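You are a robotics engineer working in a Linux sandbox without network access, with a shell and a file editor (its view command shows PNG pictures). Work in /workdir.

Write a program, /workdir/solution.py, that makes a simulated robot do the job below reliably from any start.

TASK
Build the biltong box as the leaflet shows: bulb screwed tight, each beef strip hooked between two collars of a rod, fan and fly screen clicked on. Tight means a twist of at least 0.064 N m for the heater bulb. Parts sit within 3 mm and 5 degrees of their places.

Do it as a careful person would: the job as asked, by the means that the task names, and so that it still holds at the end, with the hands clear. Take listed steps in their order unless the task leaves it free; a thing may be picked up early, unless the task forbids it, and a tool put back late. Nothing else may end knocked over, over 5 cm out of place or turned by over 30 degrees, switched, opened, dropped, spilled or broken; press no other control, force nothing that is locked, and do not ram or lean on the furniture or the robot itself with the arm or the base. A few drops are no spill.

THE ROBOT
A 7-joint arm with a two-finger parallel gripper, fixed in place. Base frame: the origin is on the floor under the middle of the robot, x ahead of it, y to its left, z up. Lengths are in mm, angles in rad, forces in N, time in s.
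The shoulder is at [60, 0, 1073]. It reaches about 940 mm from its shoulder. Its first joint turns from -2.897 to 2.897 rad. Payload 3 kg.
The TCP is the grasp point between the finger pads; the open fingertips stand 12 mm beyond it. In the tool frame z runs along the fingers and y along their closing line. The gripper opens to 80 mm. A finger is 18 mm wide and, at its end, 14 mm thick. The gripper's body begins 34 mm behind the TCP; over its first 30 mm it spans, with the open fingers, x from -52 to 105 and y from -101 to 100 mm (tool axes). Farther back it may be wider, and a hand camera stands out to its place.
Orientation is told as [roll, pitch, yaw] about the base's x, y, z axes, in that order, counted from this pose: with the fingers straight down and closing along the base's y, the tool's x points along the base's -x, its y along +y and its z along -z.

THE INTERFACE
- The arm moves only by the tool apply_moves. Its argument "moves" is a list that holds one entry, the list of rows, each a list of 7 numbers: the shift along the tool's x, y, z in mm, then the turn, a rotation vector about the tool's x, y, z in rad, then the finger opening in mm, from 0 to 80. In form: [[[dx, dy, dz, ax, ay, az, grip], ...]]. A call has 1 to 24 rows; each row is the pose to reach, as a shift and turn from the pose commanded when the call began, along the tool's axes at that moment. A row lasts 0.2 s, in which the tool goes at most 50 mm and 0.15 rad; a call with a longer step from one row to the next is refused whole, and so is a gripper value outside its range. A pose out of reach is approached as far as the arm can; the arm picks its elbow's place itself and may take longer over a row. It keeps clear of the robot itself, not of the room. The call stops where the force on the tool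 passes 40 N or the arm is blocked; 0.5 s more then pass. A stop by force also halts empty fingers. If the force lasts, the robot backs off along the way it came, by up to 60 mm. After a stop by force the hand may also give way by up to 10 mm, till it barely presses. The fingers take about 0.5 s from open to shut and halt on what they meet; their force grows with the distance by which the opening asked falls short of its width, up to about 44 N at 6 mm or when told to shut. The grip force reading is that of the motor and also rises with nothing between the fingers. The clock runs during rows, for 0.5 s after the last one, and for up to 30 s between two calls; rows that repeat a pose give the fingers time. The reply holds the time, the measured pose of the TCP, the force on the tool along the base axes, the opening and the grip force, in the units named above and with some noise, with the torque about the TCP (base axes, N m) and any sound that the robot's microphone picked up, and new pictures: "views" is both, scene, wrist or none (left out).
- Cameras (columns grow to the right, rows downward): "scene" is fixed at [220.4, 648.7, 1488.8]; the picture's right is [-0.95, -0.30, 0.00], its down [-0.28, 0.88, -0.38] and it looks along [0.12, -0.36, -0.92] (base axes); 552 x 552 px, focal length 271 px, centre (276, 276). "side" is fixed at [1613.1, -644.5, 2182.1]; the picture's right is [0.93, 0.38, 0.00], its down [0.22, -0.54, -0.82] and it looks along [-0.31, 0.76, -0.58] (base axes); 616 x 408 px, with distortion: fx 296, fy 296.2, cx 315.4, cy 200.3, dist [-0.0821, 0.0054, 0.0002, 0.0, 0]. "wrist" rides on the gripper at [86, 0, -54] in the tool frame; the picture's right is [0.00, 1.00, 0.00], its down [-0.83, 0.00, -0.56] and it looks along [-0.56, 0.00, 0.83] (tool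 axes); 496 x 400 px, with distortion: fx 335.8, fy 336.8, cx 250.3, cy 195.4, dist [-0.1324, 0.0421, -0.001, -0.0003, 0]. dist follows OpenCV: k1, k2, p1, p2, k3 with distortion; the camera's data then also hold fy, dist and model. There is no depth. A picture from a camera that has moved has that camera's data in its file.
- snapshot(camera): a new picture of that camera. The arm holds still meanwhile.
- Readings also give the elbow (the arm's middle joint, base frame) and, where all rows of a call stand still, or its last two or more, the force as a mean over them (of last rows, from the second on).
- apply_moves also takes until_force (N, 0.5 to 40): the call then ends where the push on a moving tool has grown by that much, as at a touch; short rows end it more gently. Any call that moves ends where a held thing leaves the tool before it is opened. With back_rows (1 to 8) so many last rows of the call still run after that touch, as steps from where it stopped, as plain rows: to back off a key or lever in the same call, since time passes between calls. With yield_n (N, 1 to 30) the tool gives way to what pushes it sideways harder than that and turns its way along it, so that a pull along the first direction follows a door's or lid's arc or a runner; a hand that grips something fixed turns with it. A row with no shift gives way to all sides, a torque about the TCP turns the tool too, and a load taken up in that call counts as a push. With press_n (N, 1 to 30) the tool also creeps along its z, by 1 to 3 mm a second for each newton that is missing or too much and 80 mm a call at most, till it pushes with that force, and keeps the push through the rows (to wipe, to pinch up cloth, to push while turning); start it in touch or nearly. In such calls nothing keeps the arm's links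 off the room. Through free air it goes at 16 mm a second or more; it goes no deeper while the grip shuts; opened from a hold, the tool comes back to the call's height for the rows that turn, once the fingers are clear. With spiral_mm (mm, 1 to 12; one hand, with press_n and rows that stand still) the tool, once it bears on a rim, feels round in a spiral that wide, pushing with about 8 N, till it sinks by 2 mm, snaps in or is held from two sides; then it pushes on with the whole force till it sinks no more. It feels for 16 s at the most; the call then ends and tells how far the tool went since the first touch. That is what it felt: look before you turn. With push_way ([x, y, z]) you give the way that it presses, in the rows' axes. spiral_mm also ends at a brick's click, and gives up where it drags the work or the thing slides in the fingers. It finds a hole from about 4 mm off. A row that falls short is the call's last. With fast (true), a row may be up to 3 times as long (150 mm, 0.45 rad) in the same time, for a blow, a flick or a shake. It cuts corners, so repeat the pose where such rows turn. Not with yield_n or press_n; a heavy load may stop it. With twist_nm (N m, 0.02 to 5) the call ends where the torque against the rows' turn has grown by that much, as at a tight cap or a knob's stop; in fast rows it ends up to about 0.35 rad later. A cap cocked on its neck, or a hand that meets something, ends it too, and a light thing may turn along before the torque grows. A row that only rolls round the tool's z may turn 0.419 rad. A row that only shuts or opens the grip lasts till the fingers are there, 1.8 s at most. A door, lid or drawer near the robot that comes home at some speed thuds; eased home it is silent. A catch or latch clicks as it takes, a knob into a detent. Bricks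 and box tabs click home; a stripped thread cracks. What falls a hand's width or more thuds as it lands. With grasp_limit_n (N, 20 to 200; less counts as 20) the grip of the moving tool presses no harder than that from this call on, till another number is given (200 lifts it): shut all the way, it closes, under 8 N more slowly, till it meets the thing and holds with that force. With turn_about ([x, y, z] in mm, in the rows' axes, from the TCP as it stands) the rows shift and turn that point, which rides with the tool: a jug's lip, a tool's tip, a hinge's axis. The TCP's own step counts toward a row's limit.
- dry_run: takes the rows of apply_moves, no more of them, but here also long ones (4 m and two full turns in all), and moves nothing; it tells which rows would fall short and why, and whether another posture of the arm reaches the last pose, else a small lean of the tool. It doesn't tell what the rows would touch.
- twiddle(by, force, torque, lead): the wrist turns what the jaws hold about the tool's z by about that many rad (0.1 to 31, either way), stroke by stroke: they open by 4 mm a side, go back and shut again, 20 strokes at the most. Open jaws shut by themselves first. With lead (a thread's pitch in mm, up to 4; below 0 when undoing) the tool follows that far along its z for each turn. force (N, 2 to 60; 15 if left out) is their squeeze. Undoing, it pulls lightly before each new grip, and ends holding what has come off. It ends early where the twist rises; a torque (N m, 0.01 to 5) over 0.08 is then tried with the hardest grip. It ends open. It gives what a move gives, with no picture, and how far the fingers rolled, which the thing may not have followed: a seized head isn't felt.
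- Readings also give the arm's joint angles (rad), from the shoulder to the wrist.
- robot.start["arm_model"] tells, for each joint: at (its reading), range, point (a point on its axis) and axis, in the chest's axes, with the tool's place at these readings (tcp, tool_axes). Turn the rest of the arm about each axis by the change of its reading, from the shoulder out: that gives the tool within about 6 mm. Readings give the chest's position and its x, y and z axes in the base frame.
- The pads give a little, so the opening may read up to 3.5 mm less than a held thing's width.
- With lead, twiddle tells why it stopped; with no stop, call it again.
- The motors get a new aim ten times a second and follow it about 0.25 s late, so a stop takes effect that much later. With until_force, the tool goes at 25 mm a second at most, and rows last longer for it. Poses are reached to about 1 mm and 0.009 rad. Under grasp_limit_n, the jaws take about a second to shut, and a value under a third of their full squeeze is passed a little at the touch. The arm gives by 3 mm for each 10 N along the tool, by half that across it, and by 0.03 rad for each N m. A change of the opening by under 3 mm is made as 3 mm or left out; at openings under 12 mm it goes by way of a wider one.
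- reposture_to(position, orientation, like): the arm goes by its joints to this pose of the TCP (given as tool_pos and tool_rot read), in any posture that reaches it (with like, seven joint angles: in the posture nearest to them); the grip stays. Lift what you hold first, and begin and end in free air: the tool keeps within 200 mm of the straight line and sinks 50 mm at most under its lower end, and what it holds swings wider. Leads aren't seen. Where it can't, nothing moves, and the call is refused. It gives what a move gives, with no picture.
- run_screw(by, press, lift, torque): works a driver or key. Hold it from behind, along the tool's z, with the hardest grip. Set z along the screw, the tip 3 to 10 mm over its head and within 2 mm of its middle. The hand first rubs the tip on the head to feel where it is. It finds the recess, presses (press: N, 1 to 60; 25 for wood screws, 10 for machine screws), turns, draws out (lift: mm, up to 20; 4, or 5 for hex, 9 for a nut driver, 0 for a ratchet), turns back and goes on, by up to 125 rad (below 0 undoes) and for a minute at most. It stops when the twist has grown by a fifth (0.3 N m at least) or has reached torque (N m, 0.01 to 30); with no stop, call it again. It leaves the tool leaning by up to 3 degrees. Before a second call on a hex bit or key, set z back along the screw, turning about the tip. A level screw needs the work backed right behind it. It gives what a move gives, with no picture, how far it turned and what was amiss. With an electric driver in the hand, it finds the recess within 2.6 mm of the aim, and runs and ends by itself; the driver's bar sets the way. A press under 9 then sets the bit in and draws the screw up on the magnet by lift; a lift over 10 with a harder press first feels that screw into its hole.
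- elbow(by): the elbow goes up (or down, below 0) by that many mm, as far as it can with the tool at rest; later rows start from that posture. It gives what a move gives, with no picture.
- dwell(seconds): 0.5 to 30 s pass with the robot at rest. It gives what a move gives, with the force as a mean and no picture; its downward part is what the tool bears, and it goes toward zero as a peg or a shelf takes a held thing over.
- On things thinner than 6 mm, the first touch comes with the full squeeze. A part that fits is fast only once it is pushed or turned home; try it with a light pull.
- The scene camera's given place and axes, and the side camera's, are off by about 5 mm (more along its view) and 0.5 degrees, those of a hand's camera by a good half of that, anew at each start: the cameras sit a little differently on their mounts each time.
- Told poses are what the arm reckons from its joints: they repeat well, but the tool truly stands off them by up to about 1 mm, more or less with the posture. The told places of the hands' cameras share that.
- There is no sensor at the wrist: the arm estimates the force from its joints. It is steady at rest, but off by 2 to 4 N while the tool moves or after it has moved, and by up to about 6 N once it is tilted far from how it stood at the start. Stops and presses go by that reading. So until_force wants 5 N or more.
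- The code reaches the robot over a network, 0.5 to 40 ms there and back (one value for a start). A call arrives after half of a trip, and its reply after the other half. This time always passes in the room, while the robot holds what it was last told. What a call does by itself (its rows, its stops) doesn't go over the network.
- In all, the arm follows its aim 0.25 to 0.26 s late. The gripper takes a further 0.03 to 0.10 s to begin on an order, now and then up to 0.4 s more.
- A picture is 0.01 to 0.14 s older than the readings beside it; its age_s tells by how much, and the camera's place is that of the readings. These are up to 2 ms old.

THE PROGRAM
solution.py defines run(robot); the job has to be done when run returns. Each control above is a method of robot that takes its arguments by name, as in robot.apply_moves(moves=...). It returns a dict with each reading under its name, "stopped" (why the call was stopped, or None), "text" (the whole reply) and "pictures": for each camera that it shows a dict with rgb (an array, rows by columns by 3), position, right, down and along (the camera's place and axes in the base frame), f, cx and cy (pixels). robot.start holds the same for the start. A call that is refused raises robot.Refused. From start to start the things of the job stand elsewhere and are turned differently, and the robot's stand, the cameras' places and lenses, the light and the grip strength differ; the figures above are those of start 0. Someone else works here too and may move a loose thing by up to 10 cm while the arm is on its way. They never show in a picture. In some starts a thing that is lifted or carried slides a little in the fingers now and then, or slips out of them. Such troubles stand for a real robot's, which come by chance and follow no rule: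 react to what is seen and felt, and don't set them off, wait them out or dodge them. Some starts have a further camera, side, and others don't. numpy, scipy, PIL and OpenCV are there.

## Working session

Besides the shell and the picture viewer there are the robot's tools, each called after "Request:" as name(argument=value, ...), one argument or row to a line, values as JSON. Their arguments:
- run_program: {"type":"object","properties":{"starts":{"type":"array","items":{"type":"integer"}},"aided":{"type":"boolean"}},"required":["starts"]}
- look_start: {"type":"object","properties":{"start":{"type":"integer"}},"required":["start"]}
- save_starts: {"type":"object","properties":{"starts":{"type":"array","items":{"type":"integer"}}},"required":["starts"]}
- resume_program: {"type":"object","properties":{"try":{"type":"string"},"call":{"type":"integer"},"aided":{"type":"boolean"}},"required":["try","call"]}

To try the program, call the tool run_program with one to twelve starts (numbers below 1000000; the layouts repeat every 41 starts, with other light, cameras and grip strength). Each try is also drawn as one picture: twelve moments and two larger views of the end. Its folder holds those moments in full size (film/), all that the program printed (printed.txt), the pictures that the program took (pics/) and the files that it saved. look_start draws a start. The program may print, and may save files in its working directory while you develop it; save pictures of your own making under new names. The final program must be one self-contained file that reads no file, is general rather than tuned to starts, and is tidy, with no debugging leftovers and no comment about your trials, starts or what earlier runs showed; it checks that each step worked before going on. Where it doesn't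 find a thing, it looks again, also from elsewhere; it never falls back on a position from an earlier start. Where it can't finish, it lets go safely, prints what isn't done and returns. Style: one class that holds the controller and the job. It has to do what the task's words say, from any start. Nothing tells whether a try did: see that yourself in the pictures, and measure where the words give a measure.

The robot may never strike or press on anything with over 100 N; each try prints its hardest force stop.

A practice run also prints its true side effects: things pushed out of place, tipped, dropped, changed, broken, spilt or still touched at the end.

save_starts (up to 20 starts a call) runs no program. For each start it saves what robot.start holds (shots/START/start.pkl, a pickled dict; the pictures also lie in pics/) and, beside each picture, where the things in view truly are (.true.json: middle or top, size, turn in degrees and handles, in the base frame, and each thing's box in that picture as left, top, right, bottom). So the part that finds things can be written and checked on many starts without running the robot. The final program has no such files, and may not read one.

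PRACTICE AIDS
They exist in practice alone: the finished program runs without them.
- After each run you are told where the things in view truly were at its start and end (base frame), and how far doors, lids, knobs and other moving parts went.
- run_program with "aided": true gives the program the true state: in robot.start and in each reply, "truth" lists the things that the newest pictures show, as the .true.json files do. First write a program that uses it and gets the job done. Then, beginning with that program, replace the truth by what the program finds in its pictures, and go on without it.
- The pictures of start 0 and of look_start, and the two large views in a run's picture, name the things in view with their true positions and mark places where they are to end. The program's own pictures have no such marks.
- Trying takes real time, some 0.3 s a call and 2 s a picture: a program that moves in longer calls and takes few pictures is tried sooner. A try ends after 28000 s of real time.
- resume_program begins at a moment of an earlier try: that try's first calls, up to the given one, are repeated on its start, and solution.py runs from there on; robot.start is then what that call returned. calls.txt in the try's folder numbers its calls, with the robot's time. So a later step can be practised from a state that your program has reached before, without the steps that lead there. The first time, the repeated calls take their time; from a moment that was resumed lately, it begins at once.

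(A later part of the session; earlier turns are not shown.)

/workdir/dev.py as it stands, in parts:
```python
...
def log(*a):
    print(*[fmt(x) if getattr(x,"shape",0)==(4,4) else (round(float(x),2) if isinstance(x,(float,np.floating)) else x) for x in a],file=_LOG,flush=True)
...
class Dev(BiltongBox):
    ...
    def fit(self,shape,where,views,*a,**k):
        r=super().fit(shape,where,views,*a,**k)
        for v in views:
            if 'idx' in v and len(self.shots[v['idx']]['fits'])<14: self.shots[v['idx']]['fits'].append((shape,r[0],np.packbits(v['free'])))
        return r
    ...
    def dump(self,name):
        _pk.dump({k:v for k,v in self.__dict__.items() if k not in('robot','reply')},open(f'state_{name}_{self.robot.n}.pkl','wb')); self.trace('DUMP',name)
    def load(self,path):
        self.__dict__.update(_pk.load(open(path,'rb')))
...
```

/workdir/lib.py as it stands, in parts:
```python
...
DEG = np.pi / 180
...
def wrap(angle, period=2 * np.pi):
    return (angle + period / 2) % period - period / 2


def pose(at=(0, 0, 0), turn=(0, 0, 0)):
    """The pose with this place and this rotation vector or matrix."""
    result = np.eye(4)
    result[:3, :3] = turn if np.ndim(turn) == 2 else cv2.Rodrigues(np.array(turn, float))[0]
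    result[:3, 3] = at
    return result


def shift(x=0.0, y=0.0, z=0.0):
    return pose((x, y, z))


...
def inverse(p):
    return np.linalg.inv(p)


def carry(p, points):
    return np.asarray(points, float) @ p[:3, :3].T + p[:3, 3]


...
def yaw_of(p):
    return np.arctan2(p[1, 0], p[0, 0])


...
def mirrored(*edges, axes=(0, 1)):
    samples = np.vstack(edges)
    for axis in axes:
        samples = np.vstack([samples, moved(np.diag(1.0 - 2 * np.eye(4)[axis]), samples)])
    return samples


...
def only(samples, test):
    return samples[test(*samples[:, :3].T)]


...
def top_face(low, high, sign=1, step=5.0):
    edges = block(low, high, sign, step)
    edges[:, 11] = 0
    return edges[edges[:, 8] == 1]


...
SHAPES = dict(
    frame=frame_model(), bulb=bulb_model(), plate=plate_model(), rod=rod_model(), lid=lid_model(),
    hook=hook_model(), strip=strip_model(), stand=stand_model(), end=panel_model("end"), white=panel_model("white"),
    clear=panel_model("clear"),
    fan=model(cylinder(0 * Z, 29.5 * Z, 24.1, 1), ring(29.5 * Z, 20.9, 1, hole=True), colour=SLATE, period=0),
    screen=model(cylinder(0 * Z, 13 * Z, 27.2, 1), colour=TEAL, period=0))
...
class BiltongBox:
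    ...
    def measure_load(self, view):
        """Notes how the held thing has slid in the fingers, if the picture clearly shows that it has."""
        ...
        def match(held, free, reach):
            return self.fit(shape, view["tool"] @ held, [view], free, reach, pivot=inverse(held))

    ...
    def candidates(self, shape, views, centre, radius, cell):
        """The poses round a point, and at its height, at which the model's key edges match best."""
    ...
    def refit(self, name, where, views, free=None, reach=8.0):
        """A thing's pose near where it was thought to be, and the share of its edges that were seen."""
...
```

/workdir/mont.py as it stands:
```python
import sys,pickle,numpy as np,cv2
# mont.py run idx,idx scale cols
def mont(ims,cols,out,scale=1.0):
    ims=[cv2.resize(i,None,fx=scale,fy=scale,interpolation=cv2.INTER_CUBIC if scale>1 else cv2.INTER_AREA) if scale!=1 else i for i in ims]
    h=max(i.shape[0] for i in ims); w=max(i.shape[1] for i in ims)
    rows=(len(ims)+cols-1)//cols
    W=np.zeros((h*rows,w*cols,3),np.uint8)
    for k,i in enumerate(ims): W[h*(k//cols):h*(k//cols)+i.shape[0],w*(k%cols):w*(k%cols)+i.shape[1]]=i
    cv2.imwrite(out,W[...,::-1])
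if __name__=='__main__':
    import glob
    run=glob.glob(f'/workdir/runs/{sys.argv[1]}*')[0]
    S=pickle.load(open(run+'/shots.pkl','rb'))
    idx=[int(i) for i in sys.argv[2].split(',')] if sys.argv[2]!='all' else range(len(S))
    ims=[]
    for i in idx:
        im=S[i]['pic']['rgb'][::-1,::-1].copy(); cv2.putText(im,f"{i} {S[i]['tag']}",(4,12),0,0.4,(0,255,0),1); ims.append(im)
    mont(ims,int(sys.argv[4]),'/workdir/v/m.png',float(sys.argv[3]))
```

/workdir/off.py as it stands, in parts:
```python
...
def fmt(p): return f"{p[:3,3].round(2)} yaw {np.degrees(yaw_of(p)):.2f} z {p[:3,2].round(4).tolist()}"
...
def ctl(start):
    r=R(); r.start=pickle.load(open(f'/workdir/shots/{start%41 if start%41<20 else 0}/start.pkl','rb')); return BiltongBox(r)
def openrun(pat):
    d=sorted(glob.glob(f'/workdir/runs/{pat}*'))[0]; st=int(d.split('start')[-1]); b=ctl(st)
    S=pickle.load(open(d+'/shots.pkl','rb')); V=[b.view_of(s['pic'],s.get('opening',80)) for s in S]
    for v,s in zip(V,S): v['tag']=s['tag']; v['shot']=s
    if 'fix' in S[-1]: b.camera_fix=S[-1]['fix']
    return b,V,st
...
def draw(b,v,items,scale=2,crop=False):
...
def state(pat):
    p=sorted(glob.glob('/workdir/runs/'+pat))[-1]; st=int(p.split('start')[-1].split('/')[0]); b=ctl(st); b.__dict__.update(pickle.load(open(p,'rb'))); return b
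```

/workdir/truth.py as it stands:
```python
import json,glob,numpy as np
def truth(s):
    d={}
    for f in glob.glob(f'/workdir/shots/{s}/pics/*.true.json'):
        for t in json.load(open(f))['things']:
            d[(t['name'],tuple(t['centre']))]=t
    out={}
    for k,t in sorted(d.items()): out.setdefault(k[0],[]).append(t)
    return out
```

```bash
cd /workdir && python3 - <<'E'
import glob,re,numpy as np,collections
D=collections.defaultdict(list)
for f in sorted(glob.glob('runs/050*/log.txt')):
    cur=[]
    for l in open(f):
        m=re.match(r'\[(\d+) p-?\d+\] (\w+) (\S+)',l)
        if not m: continue
        if m[2]=='frame': cur.append(float(m[3]))
        if m[2]=='DUMP':
            if cur: D[m[3]].append(cur[-1])
            cur=[]
for k,v in D.items(): print(k,min(v),np.median(v),end='; ')
E
cat > t34.py <<'E'
from off import *
b,V,_=openrun('050_start18'); s=state('050_start18/state_strip2*'); b.place=s.place; b.shapes=s.shapes; b.bulk=s.bulk
f=b.place['frame']; print(fmt(f))
for idx in ([236],[237,238],[237,238,239,240]):
    vs=[V[i] for i in idx]
    print(idx,[(fmt(w)[:40],round(q,2)) for w,q in [b.refit('frame',f,vs)]])
    for r in (14,24): w,q=b.fit(b.shapes['frame'],f,vs,(30,30,0,0,0,.5),r); print(r,fmt(w),q)
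    for g in b.candidates(b.shapes['frame'],vs,np.r_[f[:2,3],740],170,5)[:4]:
        w,q=b.refit('frame',g,vs,None,4); w2,q2=b.refit('frame',g,vs,None,8); print('  ',fmt(g)[:40],round(q,2),round(q2,2))
w=pose((408,540,740),Z*-132*DEG)
w,q=b.fit(b.shapes['frame'],w,[V[i] for i in (236,237,238)],(30,30,0,0,0,.5),6); print(fmt(w),q)
mont([draw(b,V[i],[(b.shapes['frame'],w)],1.3) for i in (236,237,238,239)],2,'v/m.png')
E
python3 t34.py
```

```text
survey 0.13 0.225; bulb 0.8 0.875; tight 0.77 0.82; plate 0.75 0.805; reach 0.76 0.85; panel0 0.78 0.84; panel1 0.79 0.84; panel2 0.73 0.83; rod0 0.67 0.76; rod1 0.56 0.72; rod2 0.6 0.73; strip0 0.66 0.715; strip1 0.63 0.71; strip2 0.66 0.7; strip3 0.62 0.71; strip4 0.62 0.7; strip5 0.66 0.7; panel3 0.67 0.69; lid 0.57 0.61; [416.49 535.56 739.87] yaw -129.08 z [0.0, 0.0, 1.0]
[236] [('[415.02 535.25 739.87] yaw -127.56 z [0.', np.float64(0.45))]
14 [414.98 535.19 739.87] yaw -127.56 z [0.0, 0.0, 1.0] 0.44711538461538464
24 [410.73 538.34 739.87] yaw -130.30 z [0.0, 0.0, 1.0] 0.4834123222748815
   [481.49 540.56 740.  ] yaw 49.11 z [0.0, 0.1 0.12
   [536.49 605.56 740.  ] yaw 49.11 z [0.0, 0.14 0.24
   [516.49 585.56 740.  ] yaw 49.11 z [0.0, 0.12 0.11
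   [566.49 430.56 740.  ] yaw 42.97 z [0.0, 0.12 0.12
[237, 238] [('[414.54 537.68 739.87] yaw -128.03 z [0.', np.float64(0.33))]
14 [408.14 539.5  739.87] yaw -131.46 z [0.0, 0.0, 1.0] 0.5216346153846154
24 [408.14 539.5  739.87] yaw -131.46 z [0.0, 0.0, 1.0] 0.5264423076923077
   [376.49 610.56 740.  ] yaw 122.78 z [0.0 0.07 0.08
   [386.49 555.56 740.  ] yaw 55.25 z [0.0, 0.15 0.15
   [506.49 380.56 740.  ] yaw 49.11 z [0.0, 0.1 0.11
   [451.49 705.56 740.  ] yaw 42.97 z [0.0, 0.13 0.13
[237, 238, 239, 240] [('[413.97 538.77 739.87] yaw -128.38 z [0.', np.float64(0.35))]
14 [408.17 539.52 739.87] yaw -131.44 z [0.0, 0.0, 1.0] 0.5885850178359097
24 [408.16 539.53 739.87] yaw -131.45 z [0.0, 0.0, 1.0] 0.5921521997621879
   [516.49 375.56 740.  ] yaw 46.04 z [0.0, 0.1 0.1
   [376.49 605.56 740.  ] yaw 131.98 z [0.0 0.11 0.09
   [261.49 365.56 740.  ] yaw 159.61 z [0.0 0.14 0.17
   [266.49 635.56 740.  ] yaw 141.19 z [0.0 0.11 0.1
[408.42 539.7  740.  ] yaw -131.54 z [0.0, 0.0, 1.0] 0.5434083601286174
```

View /workdir/v/m.png

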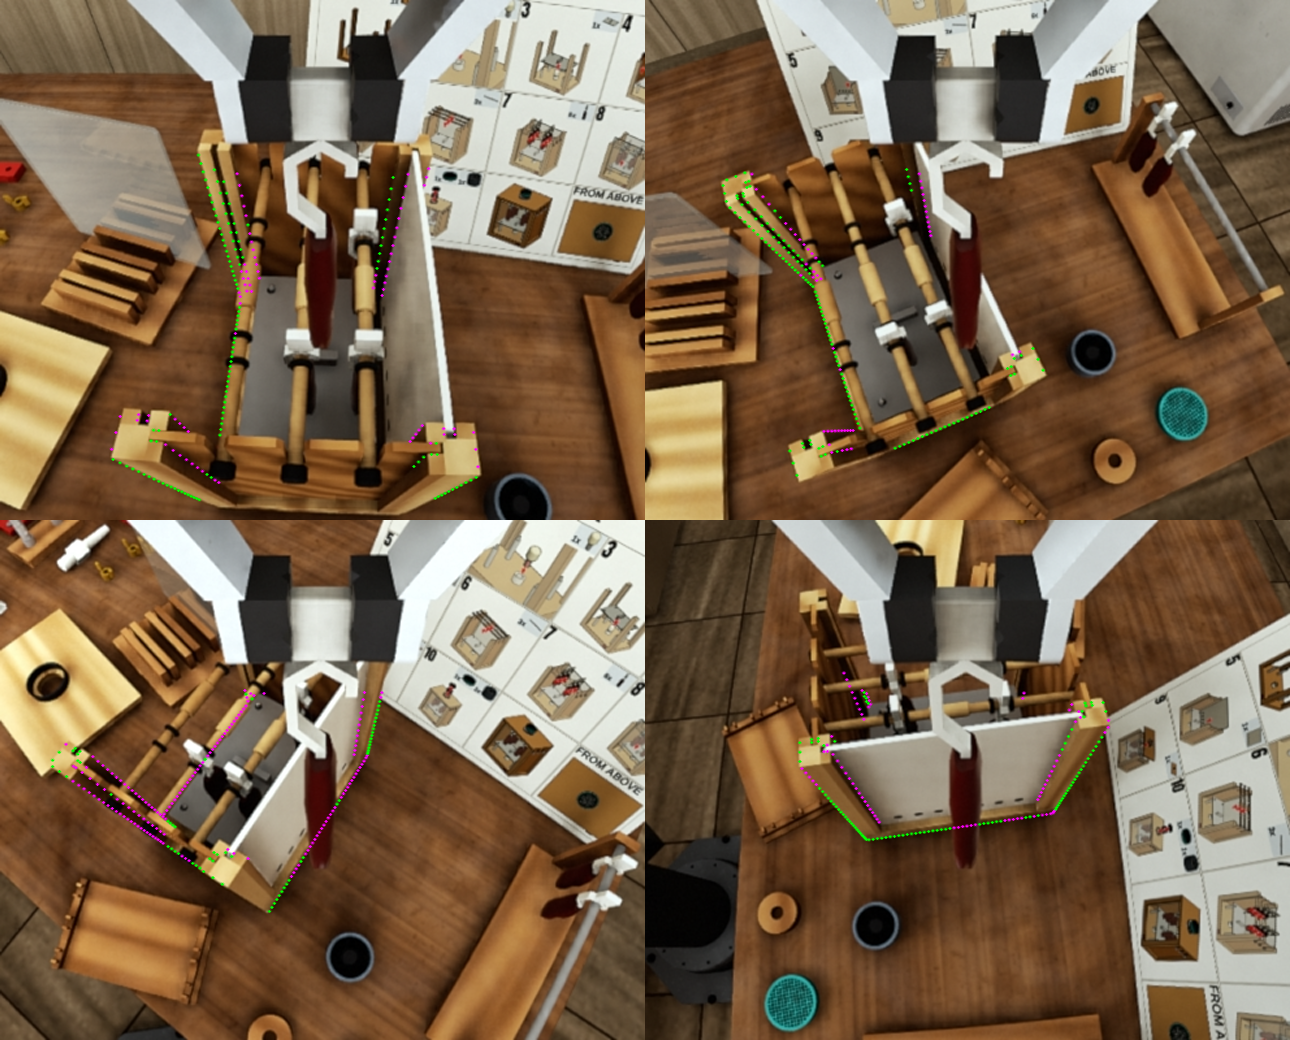

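```bash
cd /workdir && cat > t35.py <<'E'
from off import *
import time
tops=mirrored(top_face((88,58,0),(110,80,224),1,2.5))
outer=only(tops,lambda x,y,z:(abs(x)>109)|(abs(y)>79))
K0=SHAPES['frame']['key']; base=only(K0,lambda x,y,z:z==24)
keys=dict(old=K0,tops=tops,outer=outer,both=np.vstack([tops,base]),plus=np.vstack([K0,tops]))
res={}
for run in ('050_start18','050_start46','050_start47','050_start50'):
    b,V,_=openrun(run)
    for k in range(len(V)-1):
        # pairs of wide views round the frame
        pass
    cases={'050_start18':[((237,238),(408.2,539.5)),((239,240),(408.2,539.5)),((114,115),None),((116,117),None)],'050_start46':[((82,83),None),((84,85),None),((102,103),None)],'050_start47':[((65,66),None),((67,68),None)],'050_start50':[((63,64),None),((65,66),None)]}[run]
    for idx,true in cases+[((0,1),None),((2,3),None)]:
        vs=[V[i] for i in idx]
        pl=V[idx[0]]['shot']['place'].get('frame',None)
        if pl is None or idx[0]<5: pl=state(run+'/state_survey*').place['frame']
        t=np.array(true) if true else pl[:2,3]
        out=[]
        for name,key in keys.items():
            for cell in (5,2.5):
                C=b.candidates(dict(b.shapes['frame'],key=key),vs,np.r_[t+[40,-50],740],170,cell)
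                d=[np.linalg.norm(c[:2,3]-t)+2*abs(wrap(yaw_of(c)-yaw_of(pl),np.pi))/DEG*(true is None) for c in C]
                r=int(np.argmin(d)); out.append(f'{name}{cell}:{r if d[r]<14 else "-"}')
        print(run,idx,*out)
E
python3 t35.py
```

```text
050_start18 (237, 238) old5:- old2.5:0 tops5:0 tops2.5:0 outer5:0 outer2.5:0 both5:0 both2.5:0 plus5:0 plus2.5:0
050_start18 (239, 240) old5:- old2.5:- tops5:0 tops2.5:0 outer5:0 outer2.5:0 both5:0 both2.5:0 plus5:0 plus2.5:0
050_start18 (114, 115) old5:- old2.5:1 tops5:0 tops2.5:0 outer5:0 outer2.5:0 both5:0 both2.5:0 plus5:0 plus2.5:0
050_start18 (116, 117) old5:0 old2.5:0 tops5:0 tops2.5:0 outer5:0 outer2.5:0 both5:0 both2.5:0 plus5:0 plus2.5:0
050_start18 (0, 1) old5:0 old2.5:0 tops5:4 tops2.5:0 outer5:- outer2.5:0 both5:0 both2.5:0 plus5:0 plus2.5:0
050_start18 (2, 3) old5:0 old2.5:0 tops5:0 tops2.5:0 outer5:5 outer2.5:0 both5:0 both2.5:0 plus5:0 plus2.5:0
050_start46 (82, 83) old5:0 old2.5:1 tops5:0 tops2.5:0 outer5:- outer2.5:- both5:0 both2.5:0 plus5:0 plus2.5:0
050_start46 (84, 85) old5:- old2.5:6 tops5:- tops2.5:6 outer5:- outer2.5:- both5:1 both2.5:0 plus5:1 plus2.5:0
050_start46 (102, 103) old5:0 old2.5:0 tops5:0 tops2.5:0 outer5:0 outer2.5:0 both5:0 both2.5:0 plus5:0 plus2.5:0
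050_start46 (0, 1) old5:0 old2.5:0 tops5:- tops2.5:5 outer5:- outer2.5:- both5:0 both2.5:0 plus5:0 plus2.5:0
050_start46 (2, 3) old5:0 old2.5:0 tops5:0 tops2.5:0 outer5:0 outer2.5:0 both5:0 both2.5:0 plus5:0 plus2.5:0
050_start47 (65, 66) old5:- old2.5:- tops5:5 tops2.5:2 outer5:- outer2.5:- both5:0 both2.5:1 plus5:0 plus2.5:0
050_start47 (67, 68) old5:- old2.5:0 tops5:- tops2.5:4 outer5:7 outer2.5:1 both5:0 both2.5:0 plus5:0 plus2.5:0
050_start47 (0, 1) old5:0 old2.5:0 tops5:- tops2.5:0 outer5:- outer2.5:0 both5:0 both2.5:0 plus5:0 plus2.5:0
050_start47 (2, 3) old5:0 old2.5:0 tops5:0 tops2.5:0 outer5:0 outer2.5:0 both5:0 both2.5:0 plus5:0 plus2.5:0
050_start50 (63, 64) old5:- old2.5:- tops5:2 tops2.5:0 outer5:- outer2.5:4 both5:- both2.5:0 plus5:- plus2.5:0
050_start50 (65, 66) old5:- old2.5:- tops5:- tops2.5:- outer5:- outer2.5:- both5:- both2.5:- plus5:- plus2.5:-
050_start50 (0, 1) old5:0 old2.5:0 tops5:0 tops2.5:0 outer5:- outer2.5:0 both5:0 both2.5:0 plus5:0 plus2.5:0
050_start50 (2, 3) old5:0 old2.5:0 tops5:0 tops2.5:0 outer5:0 outer2.5:0 both5:0 both2.5:0 plus5:0 plus2.5:0
```

```bash
cd /workdir && cat > t36.py <<'E'
from off import *
import re,sys
rows=[]
for d in sorted(glob.glob('runs/050*'))+sorted(glob.glob('runs/048*')):
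    run=d.split('/')[-1]; b,V,_=openrun(run)
    T={int(m[1]):np.array(m[2].split(),float) for m in re.finditer(r'\[\d+ p(\d+)\] TRUE hook \[([^\]]*)\]',open(d+'/log.txt').read())}
    for i,t in T.items():
        s=V[i]['shot']; b.load,b.held='hook',s['held'].copy(); b.measure_load(V[i])
        rows.append((run,i,dict(V[i],shot=None),s['held'],carry(b.held,88*Z)+t,b.camera_fix))
pickle.dump(rows[::1],open('/tmp/hooks.pkl','wb')); print(len(rows))
E
python3 t36.py && cat > t37.py <<'E'
from off import *
rows=pickle.load(open('/tmp/hooks.pkl','rb')); b=ctl(0)
def run(shape,signs,drops,free):
    sh=dict(shape,edges=shape['edges']*(np.arange(12)!=10)) if not signs else shape
    out=[]
    for run,i,v,held,true,fix in rows:
        b.camera_fix=fix
        m=lambda h,f,r:b.fit(sh,v['tool']@h,[v],f,r,pivot=inverse(h))
        kept=m(held,(0.3,0.5,0.3,0,0.006,0),3)[1]
        w,q=max((m(held@shift(z=-d),free,6) for d in drops),key=lambda p:p[1])
        new=inverse(v['tool'])@w
        out.append((kept,q,*(carry(held,88*Z)-true),*(carry(new,88*Z)-true),*(carry(new,125*Z)-carry(held,125*Z))))
    return np.array(out)
for name,shape,signs in (('hook',SHAPES['hook'],0),('strip',SHAPES['strip'],0),('strip signed',SHAPES['strip'],1)):
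    o=run(shape,signs,range(-2,15,2),(1.5,.5,1.5,0,.05,0)); e0=np.hypot(o[:,2],o[:,4]); e1=np.hypot(o[:,5],o[:,7]); up=o[:,1]>np.maximum(.45,o[:,0]+.15)
    print(name,'kept',np.percentile(o[:,0],[5,50]),'best',np.percentile(o[:,1],[5,50]),'err0',np.percentile(e0,[50,90,100]),'err1',np.percentile(e1,[50,90,100]),'used',np.percentile(np.where(up,e1,e0),[50,90,97,100]),up.sum())
    for k in np.flatnonzero(up|(e0>3)): print('   ',rows[k][0][-6:],rows[k][1],o[k].round(1)[2:],o[k,:2])
E
python3 t37.py
```

```text
202
hook kept [0.27 0.53] best [0.44 0.57] err0 [1.   1.74 8.63] err1 [ 1.35  5.48 15.34] used [1.   1.66 6.54 7.49] 18
    tart15 85 [ 0.6  0.5 -3.   1.1  0.7 -0.2  0.7  0.2  2.8] [0.44 0.71]
    tart18 78 [-0.6 -0.2 -1.6  0.8 -0.   0.8  0.9  0.2  2.4] [0.27 0.62]
    tart18 105 [-0.7  0.3 -1.4  0.3  0.5  0.9  0.5  0.1  2.3] [0.27 0.62]
    tart18 232 [-5.2 -0.2 -6.9  4.4 -0.4  4.9  9.6 -0.3 11.7] [0.37 0.63]
    tart18 233 [ 4.5  0.1  5.   4.2  0.1  4.4 -0.3 -0.  -0.5] [0.61 0.63]
    tart18 251 [ 0.9  0.6 -1.5  0.8  0.8  1.   0.1  0.2  2.4] [0.28 0.62]
    tart44 80 [-0.5 -0.1 -1.7  0.9  0.   1.1  1.1  0.1  2.9] [0.32 0.58]
    tart46 68 [-0.6  0.3 -3.9  0.4  0.3  0.1  0.7  0.1  4. ] [0.39 0.68]
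    tart49 55 [-1.8  0.1  0.6 -4.8 -0.6  4.6 -1.6 -0.7  4.1] [0.34 0.52]
    tart49 56 [-4.6 -0.3  4.8 -3.6 -0.4  4.2  0.2 -0.1 -0.6] [0.48 0.51]
    tart49 57 [-4.8  0.4  4.7 -1.1  0.3  1.8  1.3 -0.1 -2.8] [0.43 0.48]
    tart50 84 [-0.3  0.9 -0.5  0.6  0.8  1.2  1.  -0.1  1.6] [0.19 0.47]
    tart50 92 [-0.3 -0.6 -2.4  0.3 -0.6 -0.1  0.5  0.   2.3] [0.34 0.61]
    tart53 82 [-1.2  0.4 -0.9  0.7  0.4  0.2  1.4  0.   1.1] [0.19 0.57]
    tart42 83 [-0.8  0.3  0.4  0.1  0.   1.4  0.2 -0.3  1. ] [0.24 0.49]
    tart42 87 [ 0.8 -0.2  0.6 -3.4 -0.1  6.1 -2.   0.1  5.6] [0.2  0.54]
    tart42 88 [-4.3 -0.4  6.1 -0.6 -0.6  3.2  1.1 -0.2 -3. ] [0.47 0.49]
    tart42 89 [-4.5 -0.4  4.7 -0.4 -0.6  2.5  1.7 -0.2 -2.3] [0.44 0.51]
    tart42 107 [ 0.8  0.1  0.6  1.9 -0.2  1.2  1.  -0.2  0.6] [0.23 0.57]
    tart43 54 [-0.9  1.2  0.3  0.3  1.   0.8  1.  -0.2  0.5] [0.27 0.62]
    tart43 59 [-1.4 -0.3  0.9 -0.1 -0.3  1.3  0.9 -0.   0.4] [0.42 0.61]
    tart43 74 [-1.2  0.1  1.6 -0.3  0.2  2.7  0.4  0.   1.1] [0.37 0.64]
    tart43 79 [-1.2  0.5  0.5  0.2  0.4  0.9  1.1 -0.1  0.4] [0.27 0.59]
strip kept [0.44 0.65] best [0.57 0.69] err0 [1.   1.74 8.63] err1 [ 1.59  5.63 16.03] used [ 1.04  2.12  6.7  16.03] 28
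    tart15 85 [ 0.6  0.5 -3.   2.4  0.7 -0.4  1.1  0.1  2.6] [0.63 0.88]
    tart18 78 [-0.6 -0.2 -1.6  1.9 -0.1  0.4  1.3  0.1  2. ] [0.37 0.68]
    tart18 105 [-0.7  0.3 -1.4  5.5  0.2 -4.3  2.7 -0.2 -2.8] [0.4  0.65]
    tart18 232 [-5.2 -0.2 -6.9  0.9 -0.4  2.6  6.6 -0.2  9. ] [0.47 0.67]
    tart18 233 [ 4.5  0.1  5.   3.6  0.1  4.9 -0.6  0.  -0.3] [0.66 0.66]
    tart18 251 [ 0.9  0.6 -1.5  0.3  0.9  1.6 -0.7  0.3  3.1] [0.43 0.66]
    tart44 80 [-0.5 -0.1 -1.7  0.9  0.1  1.1  1.1  0.1  2.8] [0.65 0.82]
    tart46 68 [-0.6  0.3 -3.9  0.5  0.3 -0.   0.9  0.   3.9] [0.65 0.82]
    tart46 246 [-0.4  0.2 -0.8 -6.2 -0.1  8.4 -2.5 -0.3  9.3] [0.44 0.78]
    tart46 247 [-0.2  0.2  0.  -6.  -0.1  9.2 -2.5 -0.3  9.3] [0.45 0.8 ]
    tart48 83 [-0.5  0.  -0.2  1.   0.1  0.2  1.   0.1  0.4] [0.42 0.65]
    tart48 84 [-0.8  0.   0.   0.7  0.1  0.4  1.   0.1  0.4] [0.48 0.7 ]
    tart49 55 [-1.8  0.1  0.6 -0.3 -0.8  0.7  0.5 -0.9  0.1] [0.45 0.62]
    tart49 56 [-4.6 -0.3  4.8 -3.  -0.5  3.8  0.3 -0.2 -1. ] [0.59 0.63]
    tart49 57 [-4.8  0.4  4.7 -6.4  0.7  6.2 -1.2  0.3  1.5] [0.58 0.59]
    tart49 60 [-0.8  0.9  0.9  0.4 -0.1  0.3  0.8 -1.  -0.6] [0.48 0.68]
    tart50 84 [-0.3  0.9 -0.5  2.9  0.9 -0.8  2.4  0.1  0.6] [0.41 0.57]
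    tart50 92 [-0.3 -0.6 -2.4  1.7 -0.7 -0.5  1.1 -0.1  1.9] [0.47 0.71]
    tart53 82 [-1.2  0.4 -0.9  5.2  0.2 -3.9  2.8 -0.2 -2.8] [0.39 0.71]
    start4 64 [-1.   0.9  1.5  0.6  0.3  0.9  1.  -0.6 -0.6] [0.66 0.82]
    start4 84 [-0.8  0.   1.1  1.2 -0.3  1.4  0.9 -0.3  0.4] [0.57 0.75]
    start4 85 [-1.  -0.   1.2  1.6 -0.   1.7  0.8 -0.   0.5] [0.64 0.81]
    tart42 79 [-1.3 -0.8  1.2 -9.7 -1.3 12.7 -4.9 -0.5 11.7] [0.2 0.7]
    tart42 87 [ 0.8 -0.2  0.6  2.1 -0.4  1.5  0.5 -0.2  0.9] [0.53 0.76]
    tart42 88 [-4.3 -0.4  6.1 -0.7 -0.5  3.2  1.1 -0.1 -3. ] [0.55 0.57]
    tart42 89 [-4.5 -0.4  4.7 -3.5  0.  14.6  0.2  0.5  9.8] [0.43 0.54]
    tart42 93 [ 0.1  0.1  0.5  1.6 -0.4  0.9  1.  -0.5  0.4] [0.53 0.69]
    tart42 102 [ 0.2  0.2  0.   2.1 -0.6  0.7  0.8 -0.8  0.7] [0.61 0.79]
    tart42 107 [ 0.8  0.1  0.6  2.3 -0.4  1.2  1.1 -0.4  0.6] [0.48 0.8 ]
    tart43 54 [-0.9  1.2  0.3 -0.3  1.1  1.7  0.1 -0.1  1.4] [0.38 0.63]
    tart43 59 [-1.4 -0.3  0.9  0.4 -0.5  1.1  1.3 -0.2  0.2] [0.58 0.74]
    tart43 74 [-1.2  0.1  1.6  0.2  0.1  2.6  0.5 -0.   1. ] [0.57 0.73]
    tart43 79 [-1.2  0.5  0.5  4.9  0.2 -3.4  2.4 -0.3 -3.7] [0.4  0.71]
strip signed kept [0.4  0.62] best [0.54 0.67] err0 [1.   1.74 8.63] err1 [ 1.76  3.6  15.66] used [ 1.03  1.91  6.7  15.66] 22
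    tart15 85 [ 0.6  0.5 -3.   3.   0.6 -0.8  1.5  0.1  2.2] [0.57 0.83]
    tart18 78 [-0.6 -0.2 -1.6  1.9 -0.1  0.3  1.4  0.1  2. ] [0.32 0.65]
    tart18 105 [-0.7  0.3 -1.4  2.4  0.3 -0.6  2.  -0.1  0.8] [0.38 0.67]
    tart18 232 [-5.2 -0.2 -6.9  3.2 -0.4  5.1  8.9 -0.2 11.5] [0.23 0.34]
    tart18 233 [ 4.5  0.1  5.   3.6  0.1  4.9 -0.6  0.  -0.3] [0.4  0.38]
    tart18 251 [ 0.9  0.6 -1.5  0.7  0.8  1.1 -0.1  0.2  2.6] [0.41 0.65]
    tart45 78 [-0.9  0.5  0.8  1.2  0.3  0.6  1.3 -0.2 -0.1] [0.64 0.82]
    tart46 68 [-0.6  0.3 -3.9  1.2  0.2 -0.7  1.6 -0.1  3.2] [0.62 0.82]
    tart46 246 [-0.4  0.2 -0.8 -6.1 -0.1  8.4 -2.5 -0.3  9.3] [0.44 0.78]
    tart46 247 [-0.2  0.2  0.  -5.9 -0.1  9.2 -2.4 -0.3  9.3] [0.43 0.79]
    tart48 83 [-0.5  0.  -0.2  1.7  0.1  0.2  1.1  0.1  0.4] [0.41 0.62]
    tart49 55 [-1.8  0.1  0.6  0.2 -0.9  0.1  1.2 -0.9 -0.5] [0.4  0.57]
    tart49 56 [-4.6 -0.3  4.8 -1.1 -0.5  1.9  1.3 -0.2 -2.8] [0.59 0.64]
    tart49 57 [-4.8  0.4  4.7 -1.1  0.4  1.8  1.3 -0.1 -2.8] [0.49 0.56]
    tart49 81 [-1.1  0.8  0.4 -0.3  0.1  0.7  0.6 -0.7  0.3] [0.39 0.59]
    tart50 92 [-0.3 -0.6 -2.4  1.9 -0.7 -0.6  1.2 -0.1  1.8] [0.38 0.68]
    tart53 82 [-1.2  0.4 -0.9  1.1  0.5  0.7  1.   0.1  1.6] [0.41 0.66]
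    start4 84 [-0.8  0.   1.1  0.2 -0.3  2.6 -0.2 -0.3  1.6] [0.53 0.68]
    tart42 79 [-1.3 -0.8  1.2 -9.8 -1.3 12.2 -5.2 -0.5 11.1] [0.2  0.68]
    tart42 87 [ 0.8 -0.2  0.6  1.2 -0.4  2.6 -0.3 -0.3  2. ] [0.43 0.69]
    tart42 88 [-4.3 -0.4  6.1 -1.9 -0.4  4.3  0.1  0.1 -1.9] [0.48 0.59]
    tart42 89 [-4.5 -0.4  4.7 -1.5 -0.5  3.5  0.7 -0.  -1.3] [0.36 0.51]
    tart42 107 [ 0.8  0.1  0.6  2.  -0.4  2.   0.2 -0.5  1.4] [0.47 0.78]
    tart43 54 [-0.9  1.2  0.3  0.2  1.1  0.9  0.9 -0.1  0.6] [0.32 0.55]
    tart43 59 [-1.4 -0.3  0.9  0.6 -0.5  1.   1.3 -0.2  0.2] [0.57 0.73]
    tart43 69 [ 0.7  0.4  0.5  1.9 -0.1  1.  -0.2 -0.5  0.5] [0.61 0.77]
    tart43 74 [-1.2  0.1  1.6  1.  -0.   1.6  1.5 -0.2  0. ] [0.41 0.74]
    tart43 79 [-1.2  0.5  0.5  4.2  0.1 -1.9  2.7 -0.4 -2.3] [0.38 0.62]
```

```bash
cd /workdir && cat > t37.py <<'E'
from off import *
rows=pickle.load(open('/tmp/hooks.pkl','rb')); b=ctl(0)
def run(shape,drops,free,pen):
    sh=dict(shape,edges=shape['edges']*(np.arange(12)!=10))
    out=[]
    for run,i,v,held,true,fix in rows:
        b.camera_fix=fix
        m=lambda h,f,r:b.fit(sh,v['tool']@h,[v],f,r,pivot=inverse(h))
        kept=m(held,(0.3,0.5,0.3,0,0.006,0),3)[1]
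        F=[m(held@shift(z=-d),free,6) for d in drops]
        F=[(w,q-pen*np.linalg.norm(carry(inverse(v['tool'])@w,125*Z)-carry(held,125*Z))) for w,q in F]
        w,q=max(F,key=lambda p:p[1])
        new=inverse(v['tool'])@w
        out.append((kept,q,*(carry(held,88*Z)-true),*(carry(new,88*Z)-true),*(carry(new,125*Z)-carry(held,125*Z))))
    return np.array(out)
clean=np.array([not((r[0][-2:],r[1]) in [('18',232),('18',233),('49',56),('49',57),('42',88),('42',89)]) for r in rows])
for shape in ('hook','strip'):
  for free,pen in (((1.5,.5,1.5,0,.05,0),.015),((.4,.5,1.5,0,.02,0),0),((.4,.5,1.5,0,.02,0),.015),((.2,.5,1.5,0,.01,0),.015)):
    o=run(SHAPES[shape],range(-2,15,2),free,pen); e0=np.hypot(o[:,2],o[:,4]); e1=np.hypot(o[:,5],o[:,7]); up=o[:,1]>np.maximum(.42,o[:,0]+.12)
    print(shape,free,pen,'err1',np.percentile(e1[clean],[50,90,97,100]),'used',np.percentile(np.where(up,e1,e0)[clean],[50,90,97,100]),up.sum(),np.where(up,e1,e0)[~clean])
E
python3 t37.py
```

```text
hook (1.5, 0.5, 1.5, 0, 0.05, 0) 0.015 err1 [1.22 1.94 2.4  3.84] used [0.98 1.55 1.83 2.77] 21 [8.63 6.7  6.61 6.72 7.49 6.48]
hook (0.4, 0.5, 1.5, 0, 0.02, 0) 0 err1 [ 1.24  2.04  3.6  13.32] used [1.   1.64 1.91 2.77] 23 [6.03 6.7  6.61 6.72 7.49 6.48]
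hook (0.4, 0.5, 1.5, 0, 0.02, 0) 0.015 err1 [1.21 1.86 2.24 3.42] used [1.   1.59 1.91 2.77] 20 [8.63 6.7  6.61 6.72 7.49 6.48]
hook (0.2, 0.5, 1.5, 0, 0.01, 0) 0.015 err1 [1.28 2.12 2.51 3.27] used [1.   1.67 2.21 3.27] 18 [8.63 6.7  6.61 6.72 7.49 6.48]
strip (1.5, 0.5, 1.5, 0, 0.05, 0) 0.015 err1 [ 1.41  2.48  3.67 16.03] used [ 1.03  1.88  3.16 16.03] 30 [8.63 6.7  6.61 6.72 7.49 6.48]
strip (0.4, 0.5, 1.5, 0, 0.02, 0) 0 err1 [ 1.25  2.06  2.9  15.85] used [ 1.    1.68  2.59 15.85] 26 [0.37 6.7  6.61 6.72 7.49 6.48]
strip (0.4, 0.5, 1.5, 0, 0.02, 0) 0.015 err1 [ 1.25  2.01  2.75 15.85] used [ 1.    1.7   2.59 10.51] 18 [8.63 6.7  6.61 6.72 7.49 6.48]
strip (0.2, 0.5, 1.5, 0, 0.01, 0) 0.015 err1 [1.3  2.12 2.64 3.86] used [1.01 1.7  2.18 3.94] 11 [8.63 6.7  6.61 6.72 7.49 6.48]
```

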